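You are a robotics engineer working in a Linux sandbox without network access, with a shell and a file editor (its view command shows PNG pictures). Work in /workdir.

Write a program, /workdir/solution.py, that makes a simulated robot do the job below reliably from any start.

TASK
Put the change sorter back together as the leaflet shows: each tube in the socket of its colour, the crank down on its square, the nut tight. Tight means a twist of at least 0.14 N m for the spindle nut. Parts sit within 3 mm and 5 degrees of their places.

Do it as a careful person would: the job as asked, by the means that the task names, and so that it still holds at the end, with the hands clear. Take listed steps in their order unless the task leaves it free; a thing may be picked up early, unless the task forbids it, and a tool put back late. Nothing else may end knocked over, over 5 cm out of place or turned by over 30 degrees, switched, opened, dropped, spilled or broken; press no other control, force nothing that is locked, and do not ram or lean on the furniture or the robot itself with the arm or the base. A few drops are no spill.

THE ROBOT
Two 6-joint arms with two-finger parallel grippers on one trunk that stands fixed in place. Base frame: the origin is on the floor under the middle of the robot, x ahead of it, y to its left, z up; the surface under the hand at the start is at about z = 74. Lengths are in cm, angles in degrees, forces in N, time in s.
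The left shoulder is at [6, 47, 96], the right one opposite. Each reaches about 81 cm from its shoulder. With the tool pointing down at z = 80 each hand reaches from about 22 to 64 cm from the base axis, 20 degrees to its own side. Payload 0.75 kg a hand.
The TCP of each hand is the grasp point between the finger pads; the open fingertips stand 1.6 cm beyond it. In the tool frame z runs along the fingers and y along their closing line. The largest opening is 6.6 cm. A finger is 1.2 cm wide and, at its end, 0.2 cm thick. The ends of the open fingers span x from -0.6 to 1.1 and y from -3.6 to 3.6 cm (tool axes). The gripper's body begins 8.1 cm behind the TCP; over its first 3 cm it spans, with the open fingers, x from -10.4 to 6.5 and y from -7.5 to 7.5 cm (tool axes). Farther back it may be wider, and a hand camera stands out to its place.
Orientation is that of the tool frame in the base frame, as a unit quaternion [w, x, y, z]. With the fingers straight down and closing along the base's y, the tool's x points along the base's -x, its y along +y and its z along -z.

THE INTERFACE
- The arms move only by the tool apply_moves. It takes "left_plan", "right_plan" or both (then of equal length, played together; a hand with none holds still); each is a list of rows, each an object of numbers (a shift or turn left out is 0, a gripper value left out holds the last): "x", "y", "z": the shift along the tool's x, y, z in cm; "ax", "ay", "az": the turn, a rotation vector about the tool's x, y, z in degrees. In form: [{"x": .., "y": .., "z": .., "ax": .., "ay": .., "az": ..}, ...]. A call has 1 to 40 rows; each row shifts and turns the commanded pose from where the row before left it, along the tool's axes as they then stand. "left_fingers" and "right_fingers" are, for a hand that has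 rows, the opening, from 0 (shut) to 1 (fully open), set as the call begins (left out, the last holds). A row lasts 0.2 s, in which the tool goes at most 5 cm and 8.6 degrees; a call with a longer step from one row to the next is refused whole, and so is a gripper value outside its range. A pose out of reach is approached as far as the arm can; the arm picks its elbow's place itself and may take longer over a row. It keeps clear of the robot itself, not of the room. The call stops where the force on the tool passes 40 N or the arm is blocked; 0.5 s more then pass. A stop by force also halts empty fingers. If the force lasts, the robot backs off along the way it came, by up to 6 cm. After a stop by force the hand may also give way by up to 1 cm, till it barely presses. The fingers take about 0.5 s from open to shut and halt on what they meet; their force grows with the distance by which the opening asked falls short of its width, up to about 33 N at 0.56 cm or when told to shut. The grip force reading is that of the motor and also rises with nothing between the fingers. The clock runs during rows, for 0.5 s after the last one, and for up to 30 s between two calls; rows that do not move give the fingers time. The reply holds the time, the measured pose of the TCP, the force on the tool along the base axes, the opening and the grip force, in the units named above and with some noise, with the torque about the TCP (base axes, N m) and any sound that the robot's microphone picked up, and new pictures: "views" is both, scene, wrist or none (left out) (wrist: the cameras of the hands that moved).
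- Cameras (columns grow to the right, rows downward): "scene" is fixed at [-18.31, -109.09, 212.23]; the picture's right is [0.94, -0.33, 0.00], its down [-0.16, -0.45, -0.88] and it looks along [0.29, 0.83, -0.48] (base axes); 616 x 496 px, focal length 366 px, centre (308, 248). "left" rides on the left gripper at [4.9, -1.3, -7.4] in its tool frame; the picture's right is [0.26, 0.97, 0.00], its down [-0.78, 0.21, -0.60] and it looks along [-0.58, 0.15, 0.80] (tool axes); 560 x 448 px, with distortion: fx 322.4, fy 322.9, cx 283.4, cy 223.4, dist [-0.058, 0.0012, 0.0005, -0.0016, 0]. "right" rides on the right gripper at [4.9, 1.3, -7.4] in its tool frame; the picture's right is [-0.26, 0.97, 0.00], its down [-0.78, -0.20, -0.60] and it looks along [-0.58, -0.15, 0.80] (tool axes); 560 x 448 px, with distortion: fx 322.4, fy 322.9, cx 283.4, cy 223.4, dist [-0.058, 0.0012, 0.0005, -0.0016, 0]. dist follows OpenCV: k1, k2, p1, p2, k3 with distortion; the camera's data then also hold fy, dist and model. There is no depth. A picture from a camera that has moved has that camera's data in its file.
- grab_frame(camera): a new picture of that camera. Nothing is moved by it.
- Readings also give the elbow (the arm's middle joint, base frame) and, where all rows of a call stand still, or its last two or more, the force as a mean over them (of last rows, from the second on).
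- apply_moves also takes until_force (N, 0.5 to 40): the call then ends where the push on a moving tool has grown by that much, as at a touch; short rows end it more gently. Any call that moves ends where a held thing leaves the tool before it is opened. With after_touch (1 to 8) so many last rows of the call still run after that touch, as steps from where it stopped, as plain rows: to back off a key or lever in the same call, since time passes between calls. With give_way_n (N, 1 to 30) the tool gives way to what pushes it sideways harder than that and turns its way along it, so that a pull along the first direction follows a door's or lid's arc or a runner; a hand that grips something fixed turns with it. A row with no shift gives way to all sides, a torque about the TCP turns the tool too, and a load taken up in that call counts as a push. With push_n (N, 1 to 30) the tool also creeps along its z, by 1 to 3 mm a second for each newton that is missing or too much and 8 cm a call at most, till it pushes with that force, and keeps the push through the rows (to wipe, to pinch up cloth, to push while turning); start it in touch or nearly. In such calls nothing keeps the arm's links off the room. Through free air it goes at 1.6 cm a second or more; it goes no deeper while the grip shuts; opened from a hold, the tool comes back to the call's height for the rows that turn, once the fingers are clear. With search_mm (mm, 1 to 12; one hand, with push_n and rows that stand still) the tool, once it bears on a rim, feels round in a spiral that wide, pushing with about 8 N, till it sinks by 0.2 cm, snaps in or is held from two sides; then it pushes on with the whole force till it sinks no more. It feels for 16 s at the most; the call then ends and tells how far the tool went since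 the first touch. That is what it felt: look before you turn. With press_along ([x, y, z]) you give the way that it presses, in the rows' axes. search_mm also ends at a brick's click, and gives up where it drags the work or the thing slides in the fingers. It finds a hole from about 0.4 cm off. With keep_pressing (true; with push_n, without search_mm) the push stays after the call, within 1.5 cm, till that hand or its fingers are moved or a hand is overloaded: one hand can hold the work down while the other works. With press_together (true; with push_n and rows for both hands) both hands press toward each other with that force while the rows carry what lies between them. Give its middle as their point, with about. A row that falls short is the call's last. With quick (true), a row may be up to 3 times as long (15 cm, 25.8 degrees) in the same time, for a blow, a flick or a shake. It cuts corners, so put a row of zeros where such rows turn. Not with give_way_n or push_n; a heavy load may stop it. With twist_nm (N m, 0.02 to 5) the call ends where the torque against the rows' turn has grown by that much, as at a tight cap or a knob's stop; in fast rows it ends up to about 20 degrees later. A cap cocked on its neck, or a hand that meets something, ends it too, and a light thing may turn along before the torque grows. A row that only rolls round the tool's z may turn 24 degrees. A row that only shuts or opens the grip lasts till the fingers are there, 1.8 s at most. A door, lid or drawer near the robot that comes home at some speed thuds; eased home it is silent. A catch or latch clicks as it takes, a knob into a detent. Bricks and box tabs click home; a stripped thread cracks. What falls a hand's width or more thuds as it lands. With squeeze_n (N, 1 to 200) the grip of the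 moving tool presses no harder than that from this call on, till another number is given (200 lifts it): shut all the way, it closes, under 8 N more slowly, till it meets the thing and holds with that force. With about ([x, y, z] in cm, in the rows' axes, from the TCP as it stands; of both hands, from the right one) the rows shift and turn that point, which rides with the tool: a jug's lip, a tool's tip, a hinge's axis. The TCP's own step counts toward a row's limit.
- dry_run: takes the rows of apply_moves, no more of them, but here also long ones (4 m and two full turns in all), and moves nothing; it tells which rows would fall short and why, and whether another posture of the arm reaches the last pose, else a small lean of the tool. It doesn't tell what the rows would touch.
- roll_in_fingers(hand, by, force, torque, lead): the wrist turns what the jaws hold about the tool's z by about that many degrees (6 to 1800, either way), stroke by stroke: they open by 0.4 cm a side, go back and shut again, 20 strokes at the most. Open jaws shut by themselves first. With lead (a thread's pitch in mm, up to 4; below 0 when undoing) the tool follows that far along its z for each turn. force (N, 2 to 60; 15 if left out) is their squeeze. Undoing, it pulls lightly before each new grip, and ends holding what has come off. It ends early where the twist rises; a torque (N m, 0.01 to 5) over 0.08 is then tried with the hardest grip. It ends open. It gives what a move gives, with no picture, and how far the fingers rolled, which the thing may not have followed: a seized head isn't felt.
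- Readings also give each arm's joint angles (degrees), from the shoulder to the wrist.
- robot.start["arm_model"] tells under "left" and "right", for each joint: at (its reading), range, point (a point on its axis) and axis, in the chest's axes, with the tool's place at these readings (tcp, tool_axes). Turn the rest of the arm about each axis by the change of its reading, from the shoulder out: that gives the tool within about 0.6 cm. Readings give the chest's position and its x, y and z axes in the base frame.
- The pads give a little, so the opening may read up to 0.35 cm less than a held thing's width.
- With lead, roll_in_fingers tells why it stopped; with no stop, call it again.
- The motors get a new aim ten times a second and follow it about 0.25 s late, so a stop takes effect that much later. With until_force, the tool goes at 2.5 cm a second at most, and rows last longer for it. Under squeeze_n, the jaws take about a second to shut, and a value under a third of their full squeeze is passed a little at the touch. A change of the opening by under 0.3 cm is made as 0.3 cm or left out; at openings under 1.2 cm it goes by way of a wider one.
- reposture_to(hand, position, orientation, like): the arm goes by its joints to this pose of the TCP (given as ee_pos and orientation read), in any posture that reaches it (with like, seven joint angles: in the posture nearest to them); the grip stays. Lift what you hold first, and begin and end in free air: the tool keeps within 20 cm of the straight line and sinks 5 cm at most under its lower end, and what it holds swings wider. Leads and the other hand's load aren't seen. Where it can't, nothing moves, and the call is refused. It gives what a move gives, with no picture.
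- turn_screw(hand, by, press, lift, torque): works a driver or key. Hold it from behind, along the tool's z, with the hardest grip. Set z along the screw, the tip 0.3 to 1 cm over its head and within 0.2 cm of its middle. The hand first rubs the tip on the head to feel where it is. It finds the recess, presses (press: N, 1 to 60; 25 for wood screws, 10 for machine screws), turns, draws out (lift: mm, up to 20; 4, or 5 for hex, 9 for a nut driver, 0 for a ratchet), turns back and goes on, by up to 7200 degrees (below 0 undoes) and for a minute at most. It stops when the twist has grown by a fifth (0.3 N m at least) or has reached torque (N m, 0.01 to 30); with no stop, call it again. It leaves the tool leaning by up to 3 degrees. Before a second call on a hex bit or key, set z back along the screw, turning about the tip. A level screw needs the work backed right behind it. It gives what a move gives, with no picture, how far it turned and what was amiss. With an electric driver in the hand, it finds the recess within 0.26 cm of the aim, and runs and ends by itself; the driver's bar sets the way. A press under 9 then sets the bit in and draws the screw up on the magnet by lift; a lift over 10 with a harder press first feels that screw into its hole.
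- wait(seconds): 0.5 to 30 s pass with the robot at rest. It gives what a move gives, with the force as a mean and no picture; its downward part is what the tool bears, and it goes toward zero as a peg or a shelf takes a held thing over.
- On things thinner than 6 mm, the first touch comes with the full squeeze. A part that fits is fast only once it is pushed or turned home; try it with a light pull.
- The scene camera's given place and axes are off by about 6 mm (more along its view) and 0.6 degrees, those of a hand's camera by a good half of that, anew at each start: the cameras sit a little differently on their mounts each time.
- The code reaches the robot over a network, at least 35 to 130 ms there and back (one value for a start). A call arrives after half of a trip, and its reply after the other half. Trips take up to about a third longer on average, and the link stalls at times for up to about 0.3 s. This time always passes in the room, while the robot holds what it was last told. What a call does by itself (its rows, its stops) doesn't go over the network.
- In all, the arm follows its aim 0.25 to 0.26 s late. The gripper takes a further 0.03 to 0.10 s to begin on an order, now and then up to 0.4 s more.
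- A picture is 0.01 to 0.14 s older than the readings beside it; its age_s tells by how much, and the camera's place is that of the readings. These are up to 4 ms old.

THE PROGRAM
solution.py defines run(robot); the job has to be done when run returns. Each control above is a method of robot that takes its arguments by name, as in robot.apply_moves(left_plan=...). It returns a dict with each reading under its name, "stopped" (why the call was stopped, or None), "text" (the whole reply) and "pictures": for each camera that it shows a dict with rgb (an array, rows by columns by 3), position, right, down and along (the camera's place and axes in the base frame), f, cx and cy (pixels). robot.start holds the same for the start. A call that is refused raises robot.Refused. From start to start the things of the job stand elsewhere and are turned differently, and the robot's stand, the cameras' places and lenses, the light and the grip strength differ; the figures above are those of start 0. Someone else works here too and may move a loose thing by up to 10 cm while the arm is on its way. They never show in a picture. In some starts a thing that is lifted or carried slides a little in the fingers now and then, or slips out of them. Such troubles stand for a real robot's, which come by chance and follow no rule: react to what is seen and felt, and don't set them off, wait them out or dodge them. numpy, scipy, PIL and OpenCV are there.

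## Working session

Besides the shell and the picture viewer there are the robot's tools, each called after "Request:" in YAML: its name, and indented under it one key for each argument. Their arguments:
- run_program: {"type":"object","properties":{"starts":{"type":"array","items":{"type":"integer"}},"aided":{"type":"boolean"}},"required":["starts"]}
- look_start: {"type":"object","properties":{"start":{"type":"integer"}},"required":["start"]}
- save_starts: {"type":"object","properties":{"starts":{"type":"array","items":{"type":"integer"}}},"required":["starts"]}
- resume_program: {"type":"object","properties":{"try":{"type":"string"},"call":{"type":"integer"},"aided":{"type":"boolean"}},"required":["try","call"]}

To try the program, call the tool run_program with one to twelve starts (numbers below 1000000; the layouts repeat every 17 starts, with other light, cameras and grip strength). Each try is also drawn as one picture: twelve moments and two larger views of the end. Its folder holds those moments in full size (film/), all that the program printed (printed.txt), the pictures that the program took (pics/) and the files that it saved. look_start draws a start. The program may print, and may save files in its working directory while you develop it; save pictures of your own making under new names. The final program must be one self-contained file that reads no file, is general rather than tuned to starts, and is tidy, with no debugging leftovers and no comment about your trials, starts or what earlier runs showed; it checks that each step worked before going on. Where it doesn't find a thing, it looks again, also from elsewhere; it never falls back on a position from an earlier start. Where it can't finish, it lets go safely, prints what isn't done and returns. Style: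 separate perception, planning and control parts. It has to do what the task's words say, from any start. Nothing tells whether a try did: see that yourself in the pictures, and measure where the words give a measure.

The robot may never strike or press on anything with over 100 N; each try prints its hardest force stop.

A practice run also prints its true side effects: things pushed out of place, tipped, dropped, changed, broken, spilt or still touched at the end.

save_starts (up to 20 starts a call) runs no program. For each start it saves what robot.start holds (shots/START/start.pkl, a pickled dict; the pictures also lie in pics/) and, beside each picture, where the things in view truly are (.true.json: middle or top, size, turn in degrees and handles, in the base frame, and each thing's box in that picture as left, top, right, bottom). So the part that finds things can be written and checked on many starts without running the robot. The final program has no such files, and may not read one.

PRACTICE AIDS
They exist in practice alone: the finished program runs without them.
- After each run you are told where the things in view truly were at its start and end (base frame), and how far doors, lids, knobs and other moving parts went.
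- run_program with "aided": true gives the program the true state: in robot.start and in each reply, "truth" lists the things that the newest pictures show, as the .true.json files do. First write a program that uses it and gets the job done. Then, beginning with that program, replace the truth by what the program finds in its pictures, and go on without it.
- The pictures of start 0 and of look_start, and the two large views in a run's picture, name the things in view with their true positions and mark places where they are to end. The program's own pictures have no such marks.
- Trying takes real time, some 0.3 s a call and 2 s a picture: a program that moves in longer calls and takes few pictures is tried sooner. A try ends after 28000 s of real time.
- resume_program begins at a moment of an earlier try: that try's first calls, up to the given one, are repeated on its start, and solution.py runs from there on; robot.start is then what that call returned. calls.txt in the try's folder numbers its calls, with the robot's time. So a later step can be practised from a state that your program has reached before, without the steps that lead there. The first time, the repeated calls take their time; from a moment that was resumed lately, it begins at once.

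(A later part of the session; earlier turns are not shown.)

```bash
cd /workdir; cat src/a_geometry.py src/b_parts.py src/c_robot.py
```

```text
"""Puts the change sorter together: tubes, shield, rail, bowl, disc, crank, nut.

Lengths are in cm and angles in degrees. A pose is a 4 x 4 matrix; a twist is a
shift followed by a rotation vector in radians.
"""
from collections import namedtuple
from itertools import product

import cv2
import numpy as np
from scipy.spatial.transform import Rotation


# =============================================================================
# Geometry
# =============================================================================

def turn(axis, degrees):
    """Pose, or array of poses, turned about a coordinate axis."""
    angle = np.radians(degrees)
    i, j = {'x': (1, 2), 'y': (2, 0), 'z': (0, 1)}[axis]
    pose = np.tile(np.eye(4), np.shape(angle) + (1, 1))
    pose[..., i, i] = pose[..., j, j] = np.cos(angle)
    pose[..., j, i] = np.sin(angle)
    pose[..., i, j] = -np.sin(angle)
    return pose


def shift(x=0.0, y=0.0, z=0.0):
    """Pose, or array of poses, shifted along the coordinate axes."""
    offset = np.stack(np.broadcast_arrays(x, y, z), -1)
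    pose = np.tile(np.eye(4), offset.shape[:-1] + (1, 1))
    pose[..., :3, 3] = offset
    return pose


DOWN = turn('y', 180)


def inverse(pose):
    return np.linalg.inv(pose)


def transform(pose, points):
    """Points (n x 3) carried by a pose, or by each of an array of poses."""
    return points @ np.swapaxes(pose[..., :3, :3], -1, -2) + pose[..., None, :3, 3]


def about(point, pose):
    """A turn, or array of turns, about this point in place of the origin."""
    return shift(*point) @ pose @ shift(*np.negative(point))


def twist_pose(twist):
    pose = shift(*twist[:3])
    pose[:3, :3] = cv2.Rodrigues(np.array(twist[3:], float))[0]
    return pose


def pose_twist(pose):
    return np.r_[pose[:3, 3], Rotation.from_matrix(pose[:3, :3]).as_rotvec()]


def adjoint(pose):
    """Matrix that takes a twist from the axes of a pose to those of its parent."""
    rotation = pose[:3, :3]
    matrix = np.zeros((6, 6))
    matrix[:3, :3] = matrix[3:, 3:] = rotation
    matrix[:3, 3:] = np.cross(pose[:3, 3], rotation.T).T
    return matrix


def gap(first, second):
    """Distance and angle between two poses."""
    twist = pose_twist(inverse(first) @ second)
    return np.linalg.norm(twist[:3]), np.degrees(np.linalg.norm(twist[3:]))


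def yaw_of(pose):
    return np.degrees(np.arctan2(pose[1, 0], pose[0, 0]))


def lean_of(pose):
    """Angle between the z axis of a pose and the vertical."""
    return np.degrees(np.arccos(np.clip(pose[..., 2, 2], -1, 1)))


def wrap(degrees, period=360):
    return (degrees + period / 2) % period - period / 2


def unit(vectors):
    return vectors / np.maximum(np.linalg.norm(vectors, axis=-1, keepdims=True), 1e-9)


Box = namedtuple('Box', 'x y z colour bevel', defaults=[0.03])
Ring = namedtuple('Ring', 'centre inner outer z colour bevel', defaults=[0.03])
Hole = namedtuple('Hole', 'centre radius z')
Outline = namedtuple('Outline', 'points tangents outward rim colours probes')


class Shape:
    """A rigid body made of boxes and upright rings, sampled along its edges."""

    def __init__(self, step, *pieces):
        self.step = step
        self.edges, self.walls, self.boxes, self.rings = [], [], [], []
        for piece in pieces:
            {Box: self._add_box, Ring: self._add_ring, Hole: self._add_hole}[type(piece)](*piece)
        self.edges = np.vstack(self.edges)
        self.walls = np.vstack(self.walls or [np.zeros((0, 5))])
        self.boxes = np.reshape(self.boxes, (-1, 8))
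        self.rings = np.reshape(self.rings, (-1, 7))
        points = self.edges[:, :3]
        self.low, self.high = points.min(0), points.max(0)
        self.centre, self.radius = (self.low + self.high) / 2, np.linalg.norm(self.high - self.low) / 2
        self.samples = points[np.unique(np.round(points / 1.3), axis=0, return_index=True)[1]]

    def _stations(self, low, high):
        count = max(1, round((high - low) / self.step))
        return low + (np.arange(count) + 0.5) / count * (high - low)

    def _add_edge(self, points, tangent, first_normal, second_normal, bevel, colour):
        vectors = np.broadcast_arrays(points, tangent, first_normal, second_normal)
        self.edges.append(np.hstack([*vectors, np.tile([bevel, colour], (len(points), 1))]))

    def _add_box(self, x, y, z, colour, bevel):
        limits, axes = np.sort([x, y, z], axis=1).astype(float), np.eye(3)
        self.boxes.append([*limits[:, 0], *limits[:, 1], bevel, colour])
        for along, i, j in product(range(3), (0, 1), (0, 1)):
            u, v = (along + 1) % 3, (along + 2) % 3
            low, high = limits[along]
            if high - low >= 0.35:
                points = (self._stations(low + bevel, high - bevel)[:, None] * axes[along]
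                          + limits[u, i] * axes[u] + limits[v, j] * axes[v])
                self._add_edge(points, axes[along], (2 * i - 1) * axes[u], (2 * j - 1) * axes[v],
                               bevel, colour)

    def _add_circle(self, centre, radius, z, up, outward, bevel, colour):
        count = max(14, round(2 * np.pi * radius / self.step))
        radial = turn('z', np.arange(count) * 360 / count)[:, :3, 0]
        self._add_edge(np.r_[centre, z] + radius * radial, np.cross([0, 0, 1], radial),
                       [0, 0, up], outward * radial, bevel, colour)

    def _add_ring(self, centre, inner, outer, z, colour, bevel):
        self.rings.append([*centre, *z, inner, outer, bevel])
        for level, up in zip(z, (-1, 1)):
            self._add_circle(centre, outer, level, up, 1, bevel, colour)
            if inner > 0:
                self._add_circle(centre, inner, level, up, -1, 0, ANY)
        levels = self._stations(z[0] + bevel, z[1] - bevel)
        self.walls.append([[*centre, level, outer, colour] for level in levels])

    def _add_hole(self, centre, radius, z):
        self._add_circle(centre, radius, z, 1, -1, 0, ANY)

    def outline(self, eye):
        """Edge points that face the eye; rim marks those on a silhouette."""
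        points, tangents, first, second, bevel, colours = np.split(self.edges, [3, 6, 9, 12, 13], 1)
        sight = unit(eye - points)
        faces = np.stack([(first * sight).sum(1) > 0, (second * sight).sum(1) > 0])
        rim, facing = faces[0] != faces[1], faces.any(0)
        middle = unit(first + second)
        outward = unit(np.cross(tangents, sight))
        outward *= np.sign((outward * middle).sum(1, keepdims=True))
        points = points + bevel * (np.where(rim[:, None], outward, middle) - first - second)
        probes = points + (0.04 + 0.3 * bevel) * middle
        groups = [[column[facing] for column in (points, tangents, outward, rim, colours[:, 0], probes)]]

        offset = eye[:2] - self.walls[:, :2]
        ratio = self.walls[:, 3] / np.maximum(np.linalg.norm(offset, axis=1), 1e-6)
        walls, offset, ratio = self.walls[ratio < 0.83], offset[ratio < 0.83], ratio[ratio < 0.83]
        for side in (-1, 1):
            angle = np.arctan2(offset[:, 1], offset[:, 0]) + side * np.arccos(ratio)
            outward = np.c_[np.cos(angle), np.sin(angle), 0 * angle]
            points = walls[:, :3] + walls[:, 3:4] * outward
            groups.append([points, np.tile([0, 0, 1.0], (len(walls), 1)), outward,
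                           np.ones(len(walls), bool), walls[:, 4], points + 0.04 * outward])
        return Outline(*map(np.concatenate, zip(*groups)))

    def hides(self, points, eye):
        """Which of the points this body hides from the eye."""
        ray = eye - points
        ray[np.abs(ray) < 1e-9] = 1e-9
        hidden = np.zeros(len(points), bool)
        for box in self.boxes[self.boxes[:, 7] != GLASS]:
            inset = 0.3 * box[6]
            low, high = (box[:3] + inset - points) / ray, (box[3:6] - inset - points) / ray
            hidden |= (np.maximum(np.minimum(low, high).max(1), 0)
                       < np.minimum(np.maximum(low, high).min(1), 1))
        a = (ray[:, :2] ** 2).sum(1)
        for x, y, bottom, top, inner, outer, bevel in self.rings:
            offset = points[:, :2] - [x, y]
            b, c = (offset * ray[:, :2]).sum(1), (offset ** 2).sum(1)
            root = np.sqrt(np.maximum(b * b - a * (c - outer ** 2), 0))
            low = (bottom + 0.3 * bevel - points[:, 2]) / ray[:, 2]
            high = (top - 0.3 * bevel - points[:, 2]) / ray[:, 2]
            enter = np.maximum(np.maximum(np.minimum(low, high), (-b - root) / a), 0)
            leave = np.minimum(np.minimum(np.maximum(low, high), (-b + root) / a), 1)
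            widest = np.maximum(a * enter ** 2 + 2 * b * enter, a * leave ** 2 + 2 * b * leave) + c
            hidden |= (enter < leave) & (widest > inner ** 2)
        return hidden

    def distance(self, points):
        """Signed distance from each point to the body."""
        def outside(excess):
            return np.linalg.norm(np.maximum(excess, 0), axis=1) + np.minimum(excess.max(1), 0)

        nearest = np.full(len(points), np.inf)
        for box in self.boxes:
            nearest = np.minimum(nearest, outside(np.maximum(box[:3] - points, points - box[3:6])))
        for x, y, bottom, top, inner, outer, _ in self.rings:
            radial = np.hypot(points[:, 0] - x, points[:, 1] - y)
            excess = np.c_[np.maximum(radial - outer, inner - radial if inner else -outer),
                           np.maximum(bottom - points[:, 2], points[:, 2] - top)]
            nearest = np.minimum(nearest, outside(excess))
        return nearest


# =============================================================================
# Models of the parts
# =============================================================================
# Each part's frame has its origin on the underside and z up. On the base, x runs
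# along the row of sockets and -y is the front.

ANY, GLASS, TEAL, GREEN, RED, BLUE, ORANGE, YELLOW, CREAM, BLACK, BRASS, WOOD, STEEL = range(13)

FEET, PLATE_TOP, POST_TOP, TOWER_TOP, LUG_TOP = 0.22, 1.97, 9.74, 11.75, 12.44
SOCKET_Y, SOCKET_TOP, SLOT_Y = -5.31, 3.0, -7.905
SPINDLE, SPINDLE_TOP = (0, 1.73), 19.0
PIN_X, PIN_TOP = 8.41, 11.0
TUBE_HEIGHT, STAND_FLOOR, STRIP_LEVEL = 7.48, 0.4, 7.0
BOWL_FLOOR, HUB_TOP, SQUARE_TOP = 0.43, 4.57, 5.37
# Colour, place of the socket along the row, and radius of each tube.
TUBES = {'quarter tube': (ORANGE, 5.60, 1.455), 'dime tube': (GREEN, -5.60, 1.135),
         'nickel tube': (BLUE, 1.71, 1.30), 'penny tube': (RED, -2.00, 1.19)}
ROUND = 15

# pose: the tool in the part's frame; width: of the part between the pads;
# opening: of the fingers on the way in; cost: how much it is to be avoided.
Grasp = namedtuple('Grasp', 'pose width opening cost')
# symmetry: the turn about z that leaves the part the same; key: a colour to seek it by, and
# where on the part, give or take, its middle lies; patch: how much of it shows, in square cm;
# swivel: how far it may turn about z as the fingers shut on it.
Part = namedtuple('Part', 'shape symmetry key patch grasps swivel', defaults=[(), 0])


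def pinches(point, heading, width, opening, depth, cost=0.0, steepest=50):
    """Grasps that close across the heading and lean along it, with the point on the pads."""
    grasps = []
    for way, lean in product((0, 180), range(-steepest, steepest + 1, 5)):
        if abs(lean) > 20 or lean % 10 == 0:
            pose = (shift(*point) @ turn('z', heading + way) @ turn('y', -lean) @ DOWN
                    @ shift(-0.2 * depth, 0, -depth))
            grasps.append(Grasp(pose, width, opening, cost + (lean / 30) ** 2 + 0.3 * (lean < 0)))
    return grasps


def base_part():
    pieces = [Box((-9.5, 9.5), (-9.0, 9.0), (FEET, PLATE_TOP), TEAL, 0.49),
              Box((-3.38, 3.38), (-2.6, 8.42), (1.37, TOWER_TOP), TEAL, 0.4),
              Ring(SPINDLE, 0, 0.39, (TOWER_TOP - 0.3, 18.87), STEEL, 0.25)]
    for colour, x, radius in TUBES.values():
        pieces.append(Ring((x, SOCKET_Y), radius + 0.07, radius + 0.36, (PLATE_TOP, SOCKET_TOP), colour, 0))
    for side in (-1, 1):
        post = (1.67, POST_TOP)
        pieces += [Box((side * 0.91, side * 1.5), (7.24, 8.32), (TOWER_TOP - 0.3, LUG_TOP), TEAL, 0.08),
                   Box((side * 7.73, side * 8.27), (-7.66, -4.21), post, TEAL),
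                   Box((side * 7.73, side * 8.27), (-8.79, -8.15), post, TEAL),
                   Box((side * 8.27, side * 9.11), (-8.79, -4.21), post, TEAL),
                   Ring((side * PIN_X, SOCKET_Y + 0.02), 0, 0.305, (POST_TOP - 0.2, 10.87), STEEL, 0.2)]
    return Part(Shape(0.45, *pieces), 360, (TEAL, (0, 0.5, 4.5), 3.5), 380)


def tube_part(colour, radius):
    shape = Shape(0.25, Ring((0, 0), radius - 0.2, radius, (0, TUBE_HEIGHT), colour, 0.04))
    grasps = pinches((0, 0, TUBE_HEIGHT - 0.7), 0, 2 * radius, 2 * radius + 2.2, 0.8, steepest=70)
    return Part(shape, ROUND, (colour, (0, 0, TUBE_HEIGHT / 2), 0.8), 14, grasps)


def stand_part():
    blocks = [Box((x * 4.71, x * 6.27), (y * 0.275, y * 1.03), (0.25, 2.15), WOOD)
              for x, y in product((-1, 1), repeat=2)]
    plate = Box((-7.5, 7.5), (-2.97, 2.97), (0, 0.35), WOOD)
    return Part(Shape(0.3, plate, *blocks), 180, (WOOD, (0, 0, 0.5), 1.5), 70)


def shield_part():
    shape = Shape(0.25, Box((-8.2, 8.2), (-0.19, 0.19), (6.42, 7.61), BLACK),
                  Box((-8.2, 8.2), (-0.19, 0.19), (0, 6.42), GLASS, 0))
    grasps = [grasp for x in (0, -2, 2, -4, 4, -5.5, 5.5)
              for grasp in pinches((x, 0, STRIP_LEVEL), 0, 0.4, 3.2, 0.5, (x / 4) ** 2, 70)]
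    return Part(shape, 180, (BLACK, (0, 0, STRIP_LEVEL), 1.5), 14, grasps)


def rail_part():
    holes = [Hole((x, 0.83), radius - 0.205, 0.47) for _, x, radius in TUBES.values()]
    holes += [Hole((side * PIN_X, 0.83), 0.37, 0.47) for side in (-1, 1)]
    shape = Shape(0.3, Box((-9.1, 9.1), (-2.57, 2.57), (0, 0.47), STEEL),
                  Box((-9.1, 9.1), (-2.57, -2.21), (0.45, 1.6), YELLOW),
                  Box((-9.1, 9.1), (2.29, 2.57), (0.37, 1.29), STEEL), *holes)
    grasps = [grasp for x in (0, -2.5, 2.5, -5, 5)
              for grasp in pinches((x, -2.39, 1.2), 0, 0.36, 2.2, 1.1, (x / 4) ** 2)]
    return Part(shape, 360, (YELLOW, (0, -2.39, 1.2), 1.5), 14, grasps)


def bowl_part():
    spout = [Box((-1.53, 1.53), (-7.44, -7.16), (0, 1.34), RED),
             Box((-1.43, 1.43), (-7.34, -5.0), (0, 0.3), RED, 0)]
    spout += [Box((side * 1.26, side * 1.53), (-7.44, -5.0), (0, 1.34), RED) for side in (-1, 1)]
    shape = Shape(0.3, Ring((0, 0), 4.915, 5.25, (0, 3.8), CREAM, 0.04),
                  Ring((0, 0), 0.476, 5.0, (0, BOWL_FLOOR), CREAM, 0),
                  Box((-0.79, 0.79), (5.0, 6.6), (0, 0.45), CREAM), *spout)
    grasps = [grasp for angle in range(0, 360, 15)
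              for grasp in pinches(turn('z', angle)[:3, :3] @ [5.08, 0, 2.8], angle + 90, 0.34, 2.6, 0.6)]
    return Part(shape, 360, (CREAM, (0, 0, 2.2), 1.2), 95, grasps, 3)


def disc_part():
    shape = Shape(0.22, Ring((0, 0), 0, 4.6, (0, 0.41), BLACK),
                  Ring((0, 0), 0, 1.52, (0.2, HUB_TOP), BLACK),
                  Box((-0.9, 0.9), (-0.9, 0.9), (HUB_TOP - 0.2, SQUARE_TOP), STEEL),
                  Hole((0, 0), 0.47, SQUARE_TOP))
    grasps = [grasp for heading in range(0, 90, ROUND)
              for grasp in pinches((0, 0, 3.6), heading, 3.05, 5.2, 0.6, steepest=60)]
    return Part(shape, 90, (BLACK, (0, 0, 0.8), 1.2), 60, grasps, 3)


def crank_part():
    frame = [box for side in (-1, 1)
             for box in (Box((side * 0.99, side * 1.6), (-1.6, 1.6), (0, 0.78), STEEL),
                         Box((-0.99, 0.99), (side * 0.99, side * 1.6), (0, 0.78), STEEL))]
    shape = Shape(0.2, Box((1.6, 6.42), (-0.59, 0.59), (0, 0.75), STEEL),
                  Ring((5.64, 0), 0, 0.69, (0.75, 3.12), RED, 0.08),
                  Ring((-3.1, 0), 0, 1.57, (0, 0.79), STEEL), *frame)
    return Part(shape, 360, (RED, (5.64, 0, 2.0), 0.4), 3, pinches((0, 0, 0.5), 0, 3.2, 5.0, 1.25))


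def nut_part():
    shape = Shape(0.14, Ring((0, 0), 0.45, 1.4, (0.1, 1.3), BRASS))
    grasps = pinches((0, 0, 1.0), 0, 2.8, 4.6, 1.1, steepest=60)
    return Part(shape, ROUND, (BRASS, (0, 0, 0.9), 0.4), 7, grasps)


PARTS = {'base': base_part(),
         **{name: tube_part(colour, radius) for name, (colour, _, radius) in TUBES.items()},
         'stand': stand_part(), 'shield': shield_part(), 'rail': rail_part(), 'bowl': bowl_part(),
         'disc': disc_part(), 'crank': crank_part(), 'nut': nut_part()}

# Where a part may catch on its way down. height: above its place; corners: where on its underside;
# tilt: how far its near side is dipped to find the way in; swing: how far it is turned to and fro.
Ledge = namedtuple('Ledge', 'height corners tilt swing', defaults=[[(0, 0)], 0, 0])
# host: what takes the part; pose: its place in the host's frame; turns: the turn about z between
# equal places; slide: the last stretch, which it may go by itself; thread: how far down it is screwed from there.
Seat = namedtuple('Seat', 'host pose turns ledges slide thread', defaults=[(), 0, 0])
DISC_LEVEL = TOWER_TOP + BOWL_FLOOR
THREAD_TOP, THREAD_LENGTH, THREAD_PITCH = 18.57, 0.76, 0.125
SQUARE, SHIELD_ENDS = list(product((-1, 1), repeat=2)), [(-8.2, 0), (8.2, 0)]
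STAND_SEAT = Seat('stand', shift(z=STAND_FLOOR), 180, [Ledge(1.75, SHIELD_ENDS, 5)])
# In the leaflet's order.
SEATS = {
    **{name: Seat('base', shift(x, SOCKET_Y, PLATE_TOP), ROUND, [Ledge(SOCKET_TOP - PLATE_TOP, SQUARE, 6)])
       for name, (_, x, _) in TUBES.items()},
    'shield': Seat('base', shift(0, SLOT_Y, PLATE_TOP), 180, [Ledge(POST_TOP - PLATE_TOP, SHIELD_ENDS, 5)], 1.0),
    'rail': Seat('base', shift(0, SOCKET_Y - 0.81, POST_TOP), 360,
                 [Ledge(PIN_TOP - POST_TOP, [(-PIN_X, 0.83), (PIN_X, 0.83)])]),
    'bowl': Seat('base', shift(*SPINDLE, TOWER_TOP), 360,
                 [Ledge(SPINDLE_TOP - TOWER_TOP), Ledge(LUG_TOP - TOWER_TOP, [(0, 6)], swing=2)]),
    'disc': Seat('base', shift(*SPINDLE, DISC_LEVEL), ROUND, [Ledge(SPINDLE_TOP - DISC_LEVEL)]),
    'crank': Seat('disc', shift(z=HUB_TOP), 90, [Ledge(SQUARE_TOP - HUB_TOP, SQUARE, -5)]),
    'nut': Seat('base', shift(*SPINDLE, THREAD_TOP), 5, [Ledge(SPINDLE_TOP - THREAD_TOP)], thread=THREAD_LENGTH),
}

# =============================================================================
# Model of the robot
# =============================================================================

HANDS = ('left', 'right')
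OTHER_HAND = {'left': 'right', 'right': 'left'}
SIDE = {'left': 1, 'right': -1}
SHOULDER = {'left': np.array([6, 47, 96.0]), 'right': np.array([6, -47, 96.0])}
ELBOW_OFFSET, LINK_LENGTH, HAND_LENGTH = 5.955, 30.0, 19.975
JOINT_AXES = 'zyyzyz'
LINKS = [shift(), shift(ELBOW_OFFSET, 0, LINK_LENGTH), shift(z=LINK_LENGTH),
         shift(), shift(), shift(z=HAND_LENGTH)]
# The working range keeps away from the joint stops and the singular postures.
JOINT_LOW = np.array([-110, -70, 20, -120, 8, -170.0])
JOINT_HIGH = np.array([110, 70, 150, 120, 123, 170.0])
# Torque, in N cm, that bends each joint by a degree.
JOINT_STIFFNESS = np.array([140, 140, 140, 35, 35, 35])
FULL_OPENING = 6.6
CAMERA_MOUNT = {'left': twist_pose([4.8351, -1.3047, -7.3153, -0.5433, -0.4182, 1.2638]),
                'right': twist_pose([4.8365, 1.3097, -7.4198, -0.4483, -0.5821, 1.7600])}

# Sections of a finger: z, then the spans in x and, from the pad outward, in y.
FINGER_SECTIONS = np.array([[1.62, -0.26, 0.74, 0.00, 0.15], [-3.5, -2.10, 1.80, 0.50, 2.47],
                            [-4.4, -2.50, 2.60, 0.55, 2.55], [-5.1, -2.70, 2.65, 0.55, 2.55],
                            [-7.3, -2.00, 1.90, 0.55, 2.55]])
# Balls that cover the gripper's body and the wrist: x, y, z, radius.
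BODY_BALLS = np.array(
    [(x, y, -8.6, 1.8) for x in (-1.1, 1.5) for y in np.linspace(-6.4, 6.4, 7)]
    + [(x, y, z, 1.7) for x, z in ((5.4, -8.0), (4.0, -9.5)) for y in (-1.4, 1.4)]
    + [(x, y, -11.7, 2.7) for x in (-9.7, -7.2, -4.7) for y in (-1.0, 1.0)]
    + [(-0.7, 0, -12.0, 3.6), (0, 0, -16.0, 4.0), (0, 0, -20.0, 4.2)])


def joint_margin(joints):
    """Degrees left to the nearest end of the working range."""
    return np.minimum(joints - JOINT_LOW, JOINT_HIGH - joints).min(-1)


def joint_loads(joints):
    """Lever of the arm's weight at each joint, as a share of its greatest."""
    q = np.radians(np.moveaxis(joints, -1, 0))
    upper, fore = np.sin(q[1] + 0.2), np.sin(q[1] + q[2])
    reach = np.cos(q[1] + q[2]) * np.cos(q[3]) * np.sin(q[4]) + fore * np.cos(q[4])
    roll = -fore * np.sin(q[3]) * np.sin(q[4])
    pitch = fore * np.cos(q[3]) * np.cos(q[4]) + np.cos(q[1] + q[2]) * np.sin(q[4])
    return np.stack([0 * fore, 0.55 * upper + 0.38 * fore + 0.07 * reach,
                     0.85 * fore + 0.15 * reach, roll, pitch, 0 * fore], -1)


def finger_corners(opening, levels):
    """Corners of both fingers' sections at these levels, as finger x level x corner x 3."""
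    z, *spans = FINGER_SECTIONS[::-1].T
    x_low, x_high, y_low, y_high = (np.interp(levels, z, span) for span in spans)
    corners = np.array([[x, y + opening / 2, levels]
                        for x in (x_low, (x_low + x_high) / 2, x_high) for y in (y_low, y_high)])
    corners = corners.transpose(2, 0, 1)
    return np.stack([corners, corners * [1, -1, 1]])


def hand_balls(opening, coarse=False):
    """Balls, in the tool's axes, that cover the whole hand."""
    if coarse:
        return np.vstack([np.c_[finger_corners(opening, np.array([0.8, -2, -5])).mean(2).reshape(-1, 3), [0.9, 1.8, 2.5] * 2],
                          BODY_BALLS])
    tips = finger_corners(opening, np.r_[1.62:-3:-0.65, -3.5:-7.5:-0.9]).reshape(-1, 3)
    return np.vstack([np.c_[tips, np.interp(-tips[:, 2], [-1.6, 1, 5], [0, 0.05, 0.4])], BODY_BALLS])


def joint_twists(frames):
    """Twist of the tool, in base axes, for one degree of each joint."""
    axes = [frame[:3, 'xyz'.index(axis)] for frame, axis in zip(frames, JOINT_AXES)]
    points = [frame[:3, 3] for frame in frames]
    return np.radians(np.c_[np.cross(points, axes), axes].T)


class Linkage:
    """Relates an arm's joint readings to the poses of its links."""

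    def __init__(self, hand):
        self.hand = hand
        # By joint: a fixed offset, a give in proportion to its load, and a passing flex.
        self.errors = np.zeros((3, 6))

    def _error(self, joints):
        offsets, give, flex = self.errors
        return offsets + give * joint_loads(joints) + flex

    def chain(self, joints):
        """Frames of the six joints, and the tool's pose."""
        frames, pose = [], shift(*SHOULDER[self.hand])
        for axis, angle, link in zip(JOINT_AXES, np.moveaxis(joints + self._error(joints), -1, 0), LINKS):
            frames.append(pose @ turn(axis, angle))
            pose = frames[-1] @ link
        return frames, pose

    def tool(self, joints):
        return self.chain(joints)[1]

    def solve(self, pose):
        """Joint angles for a pose or an array of poses; beyond reach, the elbow's is negative."""
        wrist = pose[..., :3, 3] - HAND_LENGTH * pose[..., :3, 2] - SHOULDER[self.hand]
        upper, kink = np.hypot(ELBOW_OFFSET, LINK_LENGTH), np.arctan2(ELBOW_OFFSET, LINK_LENGTH)
        cosine = ((wrist ** 2).sum(-1) - upper ** 2 - LINK_LENGTH ** 2) / (2 * upper * LINK_LENGTH)
        bend = np.arccos(np.clip(cosine, -1, 1))
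        waist = np.degrees(np.arctan2(wrist[..., 1], wrist[..., 0]))
        shoulder = np.degrees(np.arctan2(np.hypot(wrist[..., 0], wrist[..., 1]), wrist[..., 2]) - kink
                              - np.arctan2(LINK_LENGTH * np.sin(bend), upper + LINK_LENGTH * np.cos(bend)))
        elbow = np.degrees(bend + kink)
        rest = turn('y', -shoulder - elbow) @ turn('z', -waist) @ pose
        angles = np.stack([waist, shoulder, np.where(cosine < 1, elbow, -10),
                           np.degrees(np.arctan2(rest[..., 1, 2], rest[..., 0, 2])), lean_of(rest),
                           np.degrees(np.arctan2(rest[..., 2, 1], -rest[..., 2, 0]))], -1)
        return angles - self._error(angles - self.errors[0])

    def balls(self, joints, carried):
        """Centres and radii of balls on the arm's links and of those that the tool carries."""
        frames, tool = self.chain(joints)
        shoulder, elbow, wrist = (frames[i][..., None, :3, 3] for i in (1, 2, 3))
        share = np.linspace(0, 1, 7)[:-1, None]
        centres = [transform(tool, carried[:, :3]), elbow + share * (wrist - elbow),
                   shoulder + share[3:] * (elbow - shoulder)]
        return np.concatenate(centres, -2), np.r_[carried[:, 3], np.full(9, 4.0)]

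    def bend(self, joints, point):
        """Degrees by which each joint has to be led ahead to press down with 1 N at a point."""
        twists = np.degrees(joint_twists(self.chain(joints)[0]))
        return -(twists[2] + np.cross(twists[3:].T, point)[:, 2]) / JOINT_STIFFNESS

    def line(self, start, goal, step, angle_step):
        """Joint angles in a straight line to the goal, so close that the tool moves a step at most."""
        tools = self.tool(np.linspace(start, goal, 9))
        moves = [gap(a, b) for a, b in zip(tools, tools[1:])]
        count = int(8 * (np.max(moves, 0) / [step, angle_step]).max()) + 1
        return np.linspace(start, goal, count + 1)[1:]


def read_joints(hand, reply):
    """Joint angles that best fit all of a reply's rounded readings."""
    waist, shoulder, _, elbow, roll, pitch, spin = reply[hand + '_joint angles']
    sign = -SIDE[hand]
    joints = np.array([sign * waist, shoulder, elbow, sign * roll, pitch, sign * spin])
    frames, tool = Linkage(hand).chain(joints)
    twists = joint_twists(frames)
    rows, misses = [np.eye(6) / 0.04], [np.zeros(6)]
    for key, point, used, spread in (('_ee_pos', tool[:3, 3], 6, 0.01),
                                     ('_elbow', frames[2][:3, 3], 2, 0.04)):
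        motion = twists[:3] + np.cross(twists[3:].T, point).T
        rows.append(motion * (np.arange(6) < used) / spread)
        misses.append((reply[hand + key] - point) / spread)
    return joints + np.linalg.lstsq(np.vstack(rows), np.concatenate(misses), rcond=None)[0]
```

```bash
cd /workdir; cat src/d_perception.py src/d_world.py
```

```text
# =============================================================================
# Perception: pictures, and outlines fitted to them
# =============================================================================

# Spans of hue (degrees), saturation and brightness, against the table as grey of brightness 1.
COLOUR_SPANS = {TEAL: ((141, 178), (0.11, 0.5), (0.15, 1.2)),
                GREEN: ((100, 145), (0.13, 1.0), (0.12, 1.4)),
                RED: ((-12, 12), (0.25, 1.0), (0.15, 2.2)),
                BLUE: ((206, 258), (0.2, 1.0), (0.1, 1.6)),
                ORANGE: ((14, 28), (0.38, 1.0), (0.18, 2.2)),
                YELLOW: ((43, 58), (0.28, 1.0), (0.45, 2.4)),
                CREAM: ((32, 60), (0.09, 0.32), (0.45, 1.9)),
                BLACK: ((-60, 300), (0.0, 0.3), (0.0, 0.58)),
                BRASS: ((34, 60), (0.34, 1.0), (0.3, 2.4)),
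                WOOD: ((26, 35), (0.27, 0.62), (0.5, 1.8))}

# The visible points of an outline: in the body's axes, and in the picture with their normals.
Trace = namedtuple('Trace', 'points pixels normals weights colours shown')
# pose: the body in the camera's frame; information and gradient: what the picture tells about
# a twist of it; shown: the share of the outline in view; edges, colours: the shares that match.
Sighting = namedtuple('Sighting', 'pose information gradient shown edges colours')


class Lens:
    """Projection of a hand camera."""

    def __init__(self, data):
        self.focal = np.array([data['f'], data.get('fy', data['f'])])
        self.centre = np.array([data['cx'], data['cy']])
        self.distortion = np.array(data.get('dist', np.zeros(5)), float)
        self.size = np.array(data['rgb'].shape[1::-1])

    def project(self, points):
        x, y = np.moveaxis(points[..., :2] / np.maximum(points[..., 2:], 0.3), -1, 0)
        k1, k2, p1, p2, k3 = self.distortion
        r = np.minimum(x * x + y * y, 2.5)
        gain = 1 + r * (k1 + r * (k2 + r * k3))
        bent = np.stack([x * gain + 2 * p1 * x * y + p2 * (r + 2 * x * x),
                         y * gain + 2 * p2 * x * y + p1 * (r + 2 * y * y)], -1)
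        return bent * self.focal + self.centre

    def rays(self, pixels):
        matrix = np.r_[np.c_[np.diag(self.focal), self.centre], [[0, 0, 1]]]
        flat = cv2.undistortPoints(np.reshape(pixels, (-1, 1, 2)).astype(float), matrix, self.distortion)
        return np.c_[flat[:, 0], np.ones(len(flat))]

    def sees(self, points, cover, border=4):
        """Which of the points, in the camera's axes, are in the picture and before its cover."""
        pixels = self.project(points)
        inside = (points[..., 2] > 2) & ((pixels > border) & (pixels < self.size - 1 - border)).all(-1)
        columns, rows = np.moveaxis(np.where(inside[..., None], pixels, 0).astype(int), -1, 0)
        return inside & (points[..., 2] < cover[rows, columns])

    def cover(self, hands, margin, balls=()):
        """Depth of the robot at each pixel, from its hands (pose, opening) and balls (centre, radius)."""
        patches = []
        for tool, opening in hands:
            for finger in transform(tool, finger_corners(opening, np.linspace(1.62, -7.3, 15))):
                patches += list(np.concatenate([finger[1:], finger[:-1]], 1))
        circle = turn('z', np.arange(0, 360, 30))[:, :2, 0]
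        for centre, radius in balls:
            across = unit(np.cross(centre, [0, 1, 0]))
            patches.append(centre + radius * circle @ [across, np.cross(unit(centre), across)])
        patches = [points for points in patches if unit(points)[:, 2].max() > 0.55]
        depth = np.full(self.size[::-1], np.inf, np.float32)
        for points in sorted(patches, key=lambda points: -points[:, 2].mean()):
            cv2.fillConvexPoly(depth, cv2.convexHull(self.project(points).astype(np.int32)),
                               points[:, 2].mean())
        return cv2.erode(depth, np.ones((2 * margin + 1,) * 2, np.uint8))


def sample(image, pixels):
    return cv2.remap(image, pixels.astype(np.float32), None, cv2.INTER_LINEAR,
                     borderMode=cv2.BORDER_REPLICATE)


def slopes(image):
    return [cv2.Sobel(image, cv2.CV_32F, *order, scale=1 / 8) for order in ((1, 0), (0, 1))]


def edge_worth(slope, level):
    """How surely, from 0 to 1, a slope of colour at this brightness is an edge."""
    contrast = (slope / (0.02 + 0.05 * level)) ** 2
    return contrast / (contrast + 2)


class Picture:
    """A hand camera's picture, scaled to the table's colour."""

    def __init__(self, hand, lens, rgb, white, cover):
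        self.hand, self.lens, self.cover = hand, lens, cover
        self.image = cv2.GaussianBlur(rgb / white, (0, 0), 0.6).astype(np.float32)
        across, down = slopes(self.image)
        xx, xy, yy = (cv2.transform(a * b, np.ones((1, 3))) for a, b in
                      ((across, across), (across, down), (down, down)))
        worth = edge_worth(np.sqrt(xx + yy), cv2.cvtColor(self.image, cv2.COLOR_RGB2GRAY)) / (xx + yy + 1e-9)
        # Twice an edge's direction, as a vector, so that crossing edges cancel out.
        self.edge_field = cv2.GaussianBlur(cv2.merge([(xx - yy) * worth, 2 * xy * worth]), (0, 0), 1.5)
        self.hsv = cv2.cvtColor(cv2.GaussianBlur(self.image, (0, 0), 0.7), cv2.COLOR_RGB2HSV)
        self.hsv[..., 0] = (self.hsv[..., 0] + 60) % 360 - 60
        self._masks, self._borders = {}, {}

    def mask(self, colour):
        if colour not in self._masks:
            low, high = np.array(COLOUR_SPANS[colour], float).T
            self._masks[colour] = (cv2.inRange(self.hsv, low, high) > 0).astype(np.float32)
        return self._masks[colour]

    def border_field(self, colour):
        """Vectors that point out of the patches of a colour, about 1 long at their borders."""
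        if colour not in self._borders:
            self._borders[colour] = -6.0 * cv2.merge(slopes(cv2.GaussianBlur(self.mask(colour), (0, 0), 2.5)))
        return self._borders[colour]

    def blobs(self, colour, least_area):
        """Middles and areas of the patches of a colour, largest first."""
        mask = (self.mask(colour) * np.isinf(self.cover)).astype(np.uint8)
        mask = cv2.morphologyEx(mask, cv2.MORPH_CLOSE, np.ones((3, 3), np.uint8))
        _, _, stats, middles = cv2.connectedComponentsWithStats(mask)
        order = [i for i in 1 + np.argsort(-stats[1:, 4]) if stats[i, 4] >= least_area]
        return middles[order], stats[order, 4]


def trace(shape, pose, picture, others=()):
    """The outline of a body at a pose in the camera's frame, less what the other bodies hide."""
    lens, eye = picture.lens, inverse(pose)[:3, 3]
    outline = shape.outline(eye)
    seen = np.flatnonzero(~shape.hides(outline.probes, eye))
    whole = len(seen)
    seen = seen[lens.sees(transform(pose, outline.points[seen]), picture.cover)]
    for other, other_pose in others:
        local = transform(inverse(other_pose) @ pose, np.vstack([outline.probes[seen], eye]))
        seen = seen[~other.hides(local[:-1], local[-1])]
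    points, tangents, outward, rim, colours, _ = (column[seen] for column in outline)
    placed = transform(pose, points)
    pixels = lens.project(placed)
    along, out = (100 * (lens.project(transform(pose, points + 0.01 * way)) - pixels)
                  for way in (tangents, outward))
    normals = unit(along) @ [[0, 1], [-1, 0]]
    normals *= np.where((out * normals).sum(1, keepdims=True) < 0, -1, 1)
    kept = np.linalg.norm(along, axis=1) * placed[:, 2] > 0.25 * lens.focal[0]
    weights = np.where(rim, 1.0, 0.4) * np.where(colours == GLASS, 0.3, 1.0)
    columns = points, pixels, normals, weights, np.where(rim, colours, ANY)
    return Trace(*(column[kept] for column in columns), len(seen) / max(whole, 1))


def pixel_slopes(lens, pose, points):
    """How the pixels of a body's points move with a twist of its pose (n x 2 x 6)."""
    placed = transform(pose, points)
    pixels = lens.project(placed)
    shifts = np.stack([1e3 * (lens.project(placed + 1e-3 * axis) - pixels) for axis in pose[:3, :3].T], -1)
    return np.concatenate([shifts, np.cross(points[:, None], shifts)], -1)


def seek_outline(shape, pose, spread, picture, others, random):
    """The pose, within its covariance, whose outline lies best on the picture; and its score."""
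    found = trace(shape, pose, picture, others)
    if len(found.points) < 8:
        return pose, -np.inf
    points, pixels, normals, weights, colours = (column[::len(found.points) // 110 + 1] for column in found[:5])
    motion = pixel_slopes(picture.lens, pose, points)
    doubled = np.c_[normals[:, 0] ** 2 - normals[:, 1] ** 2, 2 * normals.prod(1)]
    root = np.linalg.cholesky(spread)
    best, width = np.zeros(6), 1.3 * np.eye(6)
    for count in (900, 300, 200, 200):
        draws = np.vstack([best, best + random.standard_normal((count, 6)) @ width.T])
        moved = pixels + (draws @ (motion @ root).reshape(-1, 6).T).reshape(len(draws), -1, 2)
        match = np.einsum('kni,ni->kn', sample(picture.edge_field, moved), doubled)
        for colour in set(colours) & set(COLOUR_SPANS):
            chosen = colours == colour
            match[:, chosen] += np.einsum('kni,ni->kn', sample(picture.border_field(colour), moved[:, chosen]),
                                          normals[chosen])
        scores = match @ weights / weights.sum() - 0.004 * (draws ** 2).sum(1)
        order = np.argsort(-scores)
        best, leaders = draws[order[0]], draws[order[:24]]
        width = np.linalg.cholesky(0.6 * np.cov(leaders.T) + 0.05 * width @ width.T)
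    return pose @ twist_pose(root @ best), scores.max() * found.shown ** 0.5


def edge_candidates(picture, found, reach):
    """Offsets and worths of the edges that cross each point's normal."""
    steps = np.arange(-reach - 1, reach + 1.01, 0.5)
    lines = found.pixels[:, None] + steps[:, None] * found.normals[:, None]
    sideways = (found.normals @ [[0, 1], [-1, 0]])[:, None]
    profile = sum(sample(picture.image, lines + aside * sideways) for aside in (-1.2, 0, 1.2)) / 3
    slope = np.linalg.norm(profile[:, 2:] - profile[:, :-2], axis=2)
    before, here, after = slope[:, :-2], slope[:, 1:-1], slope[:, 2:]
    fine = np.clip(0.25 * (before - after) / np.minimum(before - 2 * here + after, -1e-9), -0.3, 0.3)
    peaks = (here >= before) & (here > after)
    return steps[2:-2] + fine, peaks * edge_worth(here, profile[:, 2:-2].mean(2))


def fit_outline(shape, pose, expected, spread, picture, others, reaches=(6, 3)):
    """Draws a pose onto the picture's edges, held to the expected one by its covariance."""
    prior = np.linalg.inv(spread)
    for reach in reaches:
        found = trace(shape, pose, picture, others)
        if len(found.points) < 8:
            return None
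        offsets, worths = edge_candidates(picture, found, reach)
        motion = np.einsum('ni,nij->nj', found.normals, pixel_slopes(picture.lens, pose, found.points))
        strain, step = pose_twist(inverse(expected) @ pose), np.zeros(6)
        rows = np.arange(len(motion))
        for scale in np.repeat(np.maximum(reach * np.array([0.5, 0.35, 0.25, 0.2]), 0.6), 2):
            misses = offsets - (motion @ step)[:, None]
            chosen = (worths / (1 + (misses / scale) ** 2)).argmax(1)
            miss, worth = misses[rows, chosen], found.weights * worths[rows, chosen]
            weighted = motion.T * worth / (1 + (miss / scale) ** 2) ** 2 / max(1, scale ** 2)
            information = weighted @ motion
            step += np.linalg.solve(information + prior, weighted @ miss - prior @ (strain + step))
        pose = pose @ twist_pose(step)
    inside = found.pixels + ((motion @ step - 2.0)[:, None] * found.normals)
    matches = [sample(picture.mask(colour), inside[None, found.colours == colour])[0]
               for colour in set(found.colours) & set(COLOUR_SPANS)]
    return Sighting(pose, information, prior @ (strain + step), found.shown,
                    (worth / (1 + miss ** 2)).sum() / found.weights.sum(),
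                    np.concatenate(matches).mean() if matches else 0.6)


class Fingers:
    """The edges by which a hand's own camera sees its fingers."""

    # Two ends, measured from the pad, the span between them that is used, and the way out.
    EDGES = [((0.735, 0.146, 1.626), (1.769, 2.475, -3.5), (0.03, 0.65, 16), (1, 1, 0)),
             ((0.735, 0, 1.626), (-0.259, 0, 1.597), (0.2, 0.8, 6), (0, -1, 0.2)),
             ((-0.259, 0, 1.597), (-2.448, 0.609, -4.5), (0.04, 0.8, 16), (0, -1, 0))]

    def __init__(self, opening):
        self.rows = []
        for (first, last, span, outward), side in product(self.EDGES, ([1, 1, 1], [1, -1, 1])):
            way = np.subtract(last, first)
            self.rows += [np.array([np.add(first, [0, opening / 2, 0]) + share * way, unit(way), outward]) * side
                          for share in np.linspace(*span)]

    def outline(self, eye):
        points, tangents, outward = np.swapaxes(self.rows, 0, 1)
        return Outline(points, tangents, outward, np.ones(len(points), bool), np.full(len(points), BLACK), points)

    def hides(self, points, eye):
        return np.zeros(len(points), bool)


# =============================================================================
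# Perception: where the hands and the parts truly are
# =============================================================================

TABLE_LEVEL = 74.0
WORK_AREA = np.array([[16, -56], [86, 62]])
TABLE_SPOTS = np.array([(x, y, 0) for x in np.arange(25, 82, 3.0) for y in np.arange(-52, 58, 3.0)])


def covariance(lengths, angles):
    """Covariance of a twist with these standard deviations."""
    return np.diag(np.r_[np.broadcast_to(lengths, 3), np.radians(np.broadcast_to(angles, 3))] ** 2)


def on_table(length, angle):
    return covariance((length, length, 0.005), (0.05, 0.05, angle))


class World:
    """A Kalman filter over the errors of both arms and the poses of the parts.

    Each pose is kept in the frame of its holder: the table, a hand or another part.
    """

    OFFSETS = np.array([1.3, 1.2, 1.1, 2.7, 2.2, 3.2])
    GIVE = np.array([0, 0.4, 0.6, 0.3, 0.3, 0])
    FLEX = np.array([0.1, 0.1, 0.12, 0.15, 0.15, 0.15])
    FLEX_TRAVEL = 40.0
    MODEL_ERROR = covariance(0.012, 0.12)

    def __init__(self, start):
        cameras = [hand + ' camera' for hand in HANDS]
        sizes = {**dict.fromkeys(HANDS, 18), **dict.fromkeys(['table', *cameras, *PARTS], 6)}
        ends = np.cumsum(list(sizes.values()))
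        self.slots = {name: slice(end - size, end) for (name, size), end in zip(sizes.items(), ends)}
        self.spread = np.zeros((ends[-1],) * 2)
        self.linkages = {hand: Linkage(hand) for hand in HANDS}
        self.holders, self.poses, self.joints, self.openings = {}, {}, {}, {}
        self.put('table', None, shift(z=TABLE_LEVEL), covariance((0, 0, 0.3), 0))
        for hand, camera in zip(HANDS, cameras):
            self.put(camera, hand, CAMERA_MOUNT[hand], covariance(0.25, 0.4))
            self.joints[hand] = read_joints(hand, start)
            self._block(hand)[:] = np.diag(np.r_[self.OFFSETS, self.GIVE, self.FLEX] ** 2)
        self.read(start)

    def _block(self, name):
        return self.spread[self.slots[name], self.slots[name]]

    def _map(self, name, rows):
        """Makes the errors of one name this linear function of all the errors."""
        change = np.eye(len(self.spread))
        change[self.slots[name]] = rows
        self.spread = change @ self.spread @ change.T

    def read(self, reply):
        """Takes in the readings of a reply."""
        for hand in HANDS:
            joints = read_joints(hand, reply)
            kept = np.exp(-np.abs(joints - self.joints[hand]).max() / self.FLEX_TRAVEL)
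            self.linkages[hand].errors[2] *= kept
            self._map(hand, np.eye(len(self.spread))[self.slots[hand]] * np.repeat([1, 1, kept], 6)[:, None])
            self._block(hand)[12:, 12:] += np.diag(self.FLEX ** 2) * (1 - kept ** 2)
            self.joints[hand], self.openings[hand] = joints, reply[hand + '_gripper_width']

    def locate(self, name):
        """A pose in the base frame, and the twist there that each of the errors gives it."""
        motion = np.zeros((6, len(self.spread)))
        if name is None:
            return np.eye(4), motion
        if name in HANDS:
            frames, pose = self.linkages[name].chain(self.joints[name])
            twists = joint_twists(frames)
            motion[:, self.slots[name]] = np.hstack([twists, twists * joint_loads(self.joints[name]), twists])
        else:
            holder, motion = self.locate(self.holders[name])
            pose = holder @ self.poses[name]
            motion[:, self.slots[name]] = adjoint(pose)
        return pose, motion

    def between(self, frame, name):
        """A pose in the frame of another, and the twist in its own axes that each error gives it."""
        (origin, origin_motion), (pose, motion) = self.locate(frame), self.locate(name)
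        return inverse(origin) @ pose, adjoint(inverse(pose)) @ (motion - origin_motion)

    def pose(self, name, frame=None):
        return self.between(frame, name)[0]

    def doubt(self, name, frame=None):
        """Covariance of a pose in the frame of another."""
        motion = self.between(frame, name)[1]
        return motion @ self.spread @ motion.T

    def knows(self, name):
        """Whether the place of a thing, and of all that holds it, is known."""
        return name is None or name in HANDS or (name in self.holders and self.knows(self.holders[name]))

    def parts(self):
        return [name for name in PARTS if self.knows(name)]

    def put(self, name, holder, pose, spread):
        self.holders[name], self.poses[name] = holder, pose
        self._map(name, 0)
        self._block(name)[:] = spread

    def forget(self, name):
        del self.holders[name], self.poses[name]

    def loosen(self, name, spread):
        self._block(name)[:] += spread

    def play(self, name, slide, give=0.0):
        """Covariance of how a held part slides and swings on the pads, and how they give."""
        carry = adjoint(inverse(self.poses[name]) @ shift(z=0.7))
        return carry @ covariance((slide, give, slide), (10 * give, 25 * slide, 10 * give)) @ carry.T

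    def hand_over(self, name, holder, spread):
        """Gives a part, where it is, to another holder."""
        self.poses[name], motion = self.between(holder, name)
        self.holders[name] = holder
        self._map(name, motion)
        self.loosen(name, spread)

    def observe(self, frame, name, pose, information, gradient=0):
        """Takes in what is known of a pose in the frame of another."""
        total, identity = np.zeros(len(self.spread)), np.eye(len(self.spread))
        for _ in range(3):
            estimate, motion = self.between(frame, name)
            pull = motion.T @ (gradient - information @ pose_twist(inverse(pose) @ estimate))
            damping = np.linalg.inv(identity + self.spread @ motion.T @ information @ motion)
            step = damping @ (self.spread @ pull - total)
            total += step
            for hand in HANDS:
                self.linkages[hand].errors += step[self.slots[hand]].reshape(3, 6)
            for body in self.poses:
                self.poses[body] = self.poses[body] @ twist_pose(step[self.slots[body]])
        spread = damping @ self.spread
        self.spread = (spread + spread.T) / 2

    def take_in(self, hand, name, sighting):
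        """Takes in a sighting by a hand's camera, trusting it no more than the models deserve."""
        share = np.linalg.inv(np.eye(6) + sighting.information @ self.MODEL_ERROR)
        self.observe(hand + ' camera', name, sighting.pose, share @ sighting.information, share @ sighting.gradient)

    def balls(self, hand):
        """Centres and radii of balls that cover an arm, without its fingers."""
        return self.linkages[hand].balls(self.joints[hand], BODY_BALLS)


def is_good(seen):
    return seen is not None and seen.edges > 0.42 and seen.colours > np.interp(seen.edges, [0.6, 0.75], [0.5, 0.25])


class Vision:
    """Finds the parts in the hand cameras' pictures and keeps the world up to date."""

    def __init__(self, world, start):
        self.world = world
        self.lenses = {hand: Lens(start['pictures'][hand]) for hand in HANDS}
        self.greys = {hand: [] for hand in HANDS}
        self.misses = dict.fromkeys(PARTS, 0)
        self.random = np.random.default_rng(0)
        self.log = []

    def develop(self, hand, data):
        """The picture that a hand's camera has just taken, by the table's colour in its first ones."""
        lens, rgb, greys, cover = self.lenses[hand], data['rgb'], self.greys[hand], self.cover(hand)
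        if len(greys) < 5:
            spots = transform(self.world.pose('table', hand + ' camera'), TABLE_SPOTS[TABLE_SPOTS[:, 0] < 68])
            spots = spots[lens.sees(spots, cover) & (np.linalg.norm(spots, axis=1) > 25)]
            if len(spots) > 35:
                greys.append(np.median(sample(cv2.blur(rgb, (5, 5)), lens.project(spots)[None])[0], 0))
        return Picture(hand, lens, rgb, np.median(greys or rgb[np.isinf(cover)], 0), cover)

    def cover(self, hand):
        """Depth of the robot at each pixel of a hand's camera."""
        world, camera = self.world, hand + ' camera'
        centres, radii = world.balls(OTHER_HAND[hand])
        return self.lenses[hand].cover([(world.pose(each, camera), world.openings[each]) for each in HANDS], 3,
                                       zip(transform(inverse(world.pose(camera)), centres), radii))

    def calibrate(self, picture):
        """Finds how the camera sits on its hand from the empty fingers."""
        world, hand = self.world, picture.hand
        fingers, expected = Fingers(world.openings[hand]), world.pose(hand, hand + ' camera')
        spread = world.doubt(hand, hand + ' camera') + World.MODEL_ERROR
        picture.cover = np.full_like(picture.cover, np.inf)
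        pose, _ = seek_outline(fingers, expected, spread, picture, (), self.random)
        sighting = fit_outline(fingers, pose, expected, spread, picture, (), (12, 6, 3))
        if sighting and sighting.edges > 0.5:
            world.take_in(hand, hand, sighting)
        picture.cover = self.cover(hand)

    def others(self, picture, name, pose):
        """The parts that may hide some of a part at this pose, in the camera's frame."""
        world, shape, bodies = self.world, PARTS[name].shape, []
        middle = transform(pose, shape.centre[None])[0]
        places = {other: world.pose(other, picture.hand + ' camera') for other in world.parts()}
        places.update({other: pose @ world.poses[other] for other in world.poses if world.holders[other] == name})
        for other, place in places.items():
            body = PARTS[other].shape
            centre = transform(place, body.centre[None])[0]
            nearest = middle * np.clip(centre @ middle / (middle @ middle), 0, 1)
            if other != name and np.linalg.norm(centre - nearest) < shape.radius + body.radius:
                bodies.append((body, place))
        return bodies

    def sight(self, picture, name, slack=0):
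        """Fits a known part to the picture, near where it is thought to be."""
        camera, shape = picture.hand + ' camera', PARTS[name].shape
        expected = self.world.pose(name, camera)
        spread = self.world.doubt(name, camera) + 4 * World.MODEL_ERROR + slack
        others = self.others(picture, name, expected)
        pose, score = seek_outline(shape, expected, spread, picture, others, self.random)
        return fit_outline(shape, pose, expected, spread, picture, others) if np.isfinite(score) else None

    def track(self, picture, name):
        """Follows a part; tells if it is where it should be, or None if the picture cannot tell."""
        world = self.world
        if np.linalg.norm(world.pose(name, picture.hand + ' camera')[:3, 3]) > 62:
            return None
        seen = self.sight(picture, name)
        if seen is None or seen.shown < 0.12:
            return None
        if seen.edges < 0.58 or not is_good(seen):
            holder = world.holders[name]
            slack = (world.play(name, 0.3, 0.03) if holder in HANDS else
                     on_table(0.8, 6) if holder == 'table' else covariance(0.35, 5))
            loose = self.sight(picture, name, slack)
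            if is_good(loose) and loose.shown > 0.3 and loose.edges > seen.edges + 0.09:
                world.loosen(name, slack)
                seen = loose
        self.log.append((picture.hand, name, seen))
        if is_good(seen):
            world.take_in(picture.hand, name, seen)
            return True
        return False if seen.shown > 0.55 else None

    def seeds(self, picture, name):
        """Places over the table, not yet taken, at which the picture shows a part's key colour."""
        world, (colour, key, _) = self.world, PARTS[name].key
        camera = world.pose(picture.hand + ' camera', 'table')
        middles, areas = picture.blobs(colour, 25)
        if not len(areas):
            return []
        rays = picture.lens.rays(middles) @ camera[:3, :3].T
        depths = (key[2] - camera[2, 3]) / np.minimum(rays[:, 2], -1e-3)
        places = camera[:3, 3] + depths[:, None] * rays
        shares = areas * (depths / picture.lens.focal[0]) ** 2 / PARTS[name].patch
        usable = ((depths < 70) & (shares > 0.15) & (shares < 3.5)
                  & ((places[:, :2] > WORK_AREA[0]) & (places[:, :2] < WORK_AREA[1])).all(1))
        for other in world.parts():
            if other != name:
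                local, shape = transform(world.pose('table', other), places), PARTS[other].shape
                usable &= ((local < shape.low - 0.3) | (local > shape.high + 0.3))[:, :2].any(1)
        return places[usable][:4]

    def discover(self, picture, name):
        """The best sighting of a part standing anywhere on the table, and its pose there."""
        part, camera = PARTS[name], picture.hand + ' camera'
        table = self.world.pose('table', camera)
        eye, from_key, slack = inverse(table)[:3, 3], inverse(shift(*part.key[1])), part.key[2]
        guesses = []
        for place, yaw in product(self.seeds(picture, name), range(0, part.symmetry, 20)):
            guess = shift(*place) @ turn('z', yaw) @ from_key
            carry, ray = adjoint(inverse(guess)), unit(place - eye) @ guess[:3, :3]
            free = carry @ self.world.doubt('table', camera) @ carry.T + on_table(30, 9)
            across = (np.eye(3) - np.outer(ray, ray)) @ adjoint(from_key)[:3] / slack
            spread = np.linalg.inv(np.linalg.inv(free) + across.T @ across)
            others = self.others(picture, name, table @ guess)
            guesses.append((*seek_outline(part.shape, table @ guess, spread, picture, others, self.random),
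                            spread, others))
        sightings = []
        for pose, _, spread, others in sorted(guesses, key=lambda guess: -guess[1])[:3]:
            pose, _ = seek_outline(part.shape, pose, spread / 3, picture, others, self.random)
            sightings.append(fit_outline(part.shape, pose, pose, spread, picture, others))
        return max(filter(None, sightings), key=lambda seen: seen.edges * seen.colours * seen.shown ** 0.3, default=None)

    def find(self, picture, name):
        """Seeks a part anywhere on the table; tells if it was found."""
        world, seen = self.world, self.discover(picture, name)
        if not is_good(seen) or (seen.shown < 0.4 if name == 'base' else seen.shown < 0.8 or seen.colours < 0.7):
            return False
        pose = world.pose(picture.hand + ' camera', 'table') @ seen.pose
        world.put(name, 'table', shift(*pose[:2, 3]) @ turn('z', yaw_of(pose)), on_table(20, 30))
        world.take_in(picture.hand, name, seen)
        if name == 'stand' and 'shield' not in world.poses:
            world.put('shield', 'stand', shift(z=STAND_FLOOR), covariance((0.3, 0.05, 0.03), (2, 0.3, 0.5)))
        return True

    def update(self, pictures):
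        """Follows the known parts and seeks the missing ones; returns the names of those seen."""
        world, verdicts = self.world, {}
        for picture in pictures:
            for name in sorted(PARTS, key=lambda name: -PARTS[name].patch):
                if world.knows(name):
                    verdicts.setdefault(name, []).append(self.track(picture, name))
                elif name not in world.poses and name != 'shield' and (name == 'base' or world.knows('base')):
                    verdicts.setdefault(name, []).append(self.find(picture, name) or None)
        for name, verdict in verdicts.items():
            self.misses[name] = 0 if any(verdict) else self.misses[name] + verdict.count(False)
        return {name for name, verdict in verdicts.items() if any(verdict)}
```

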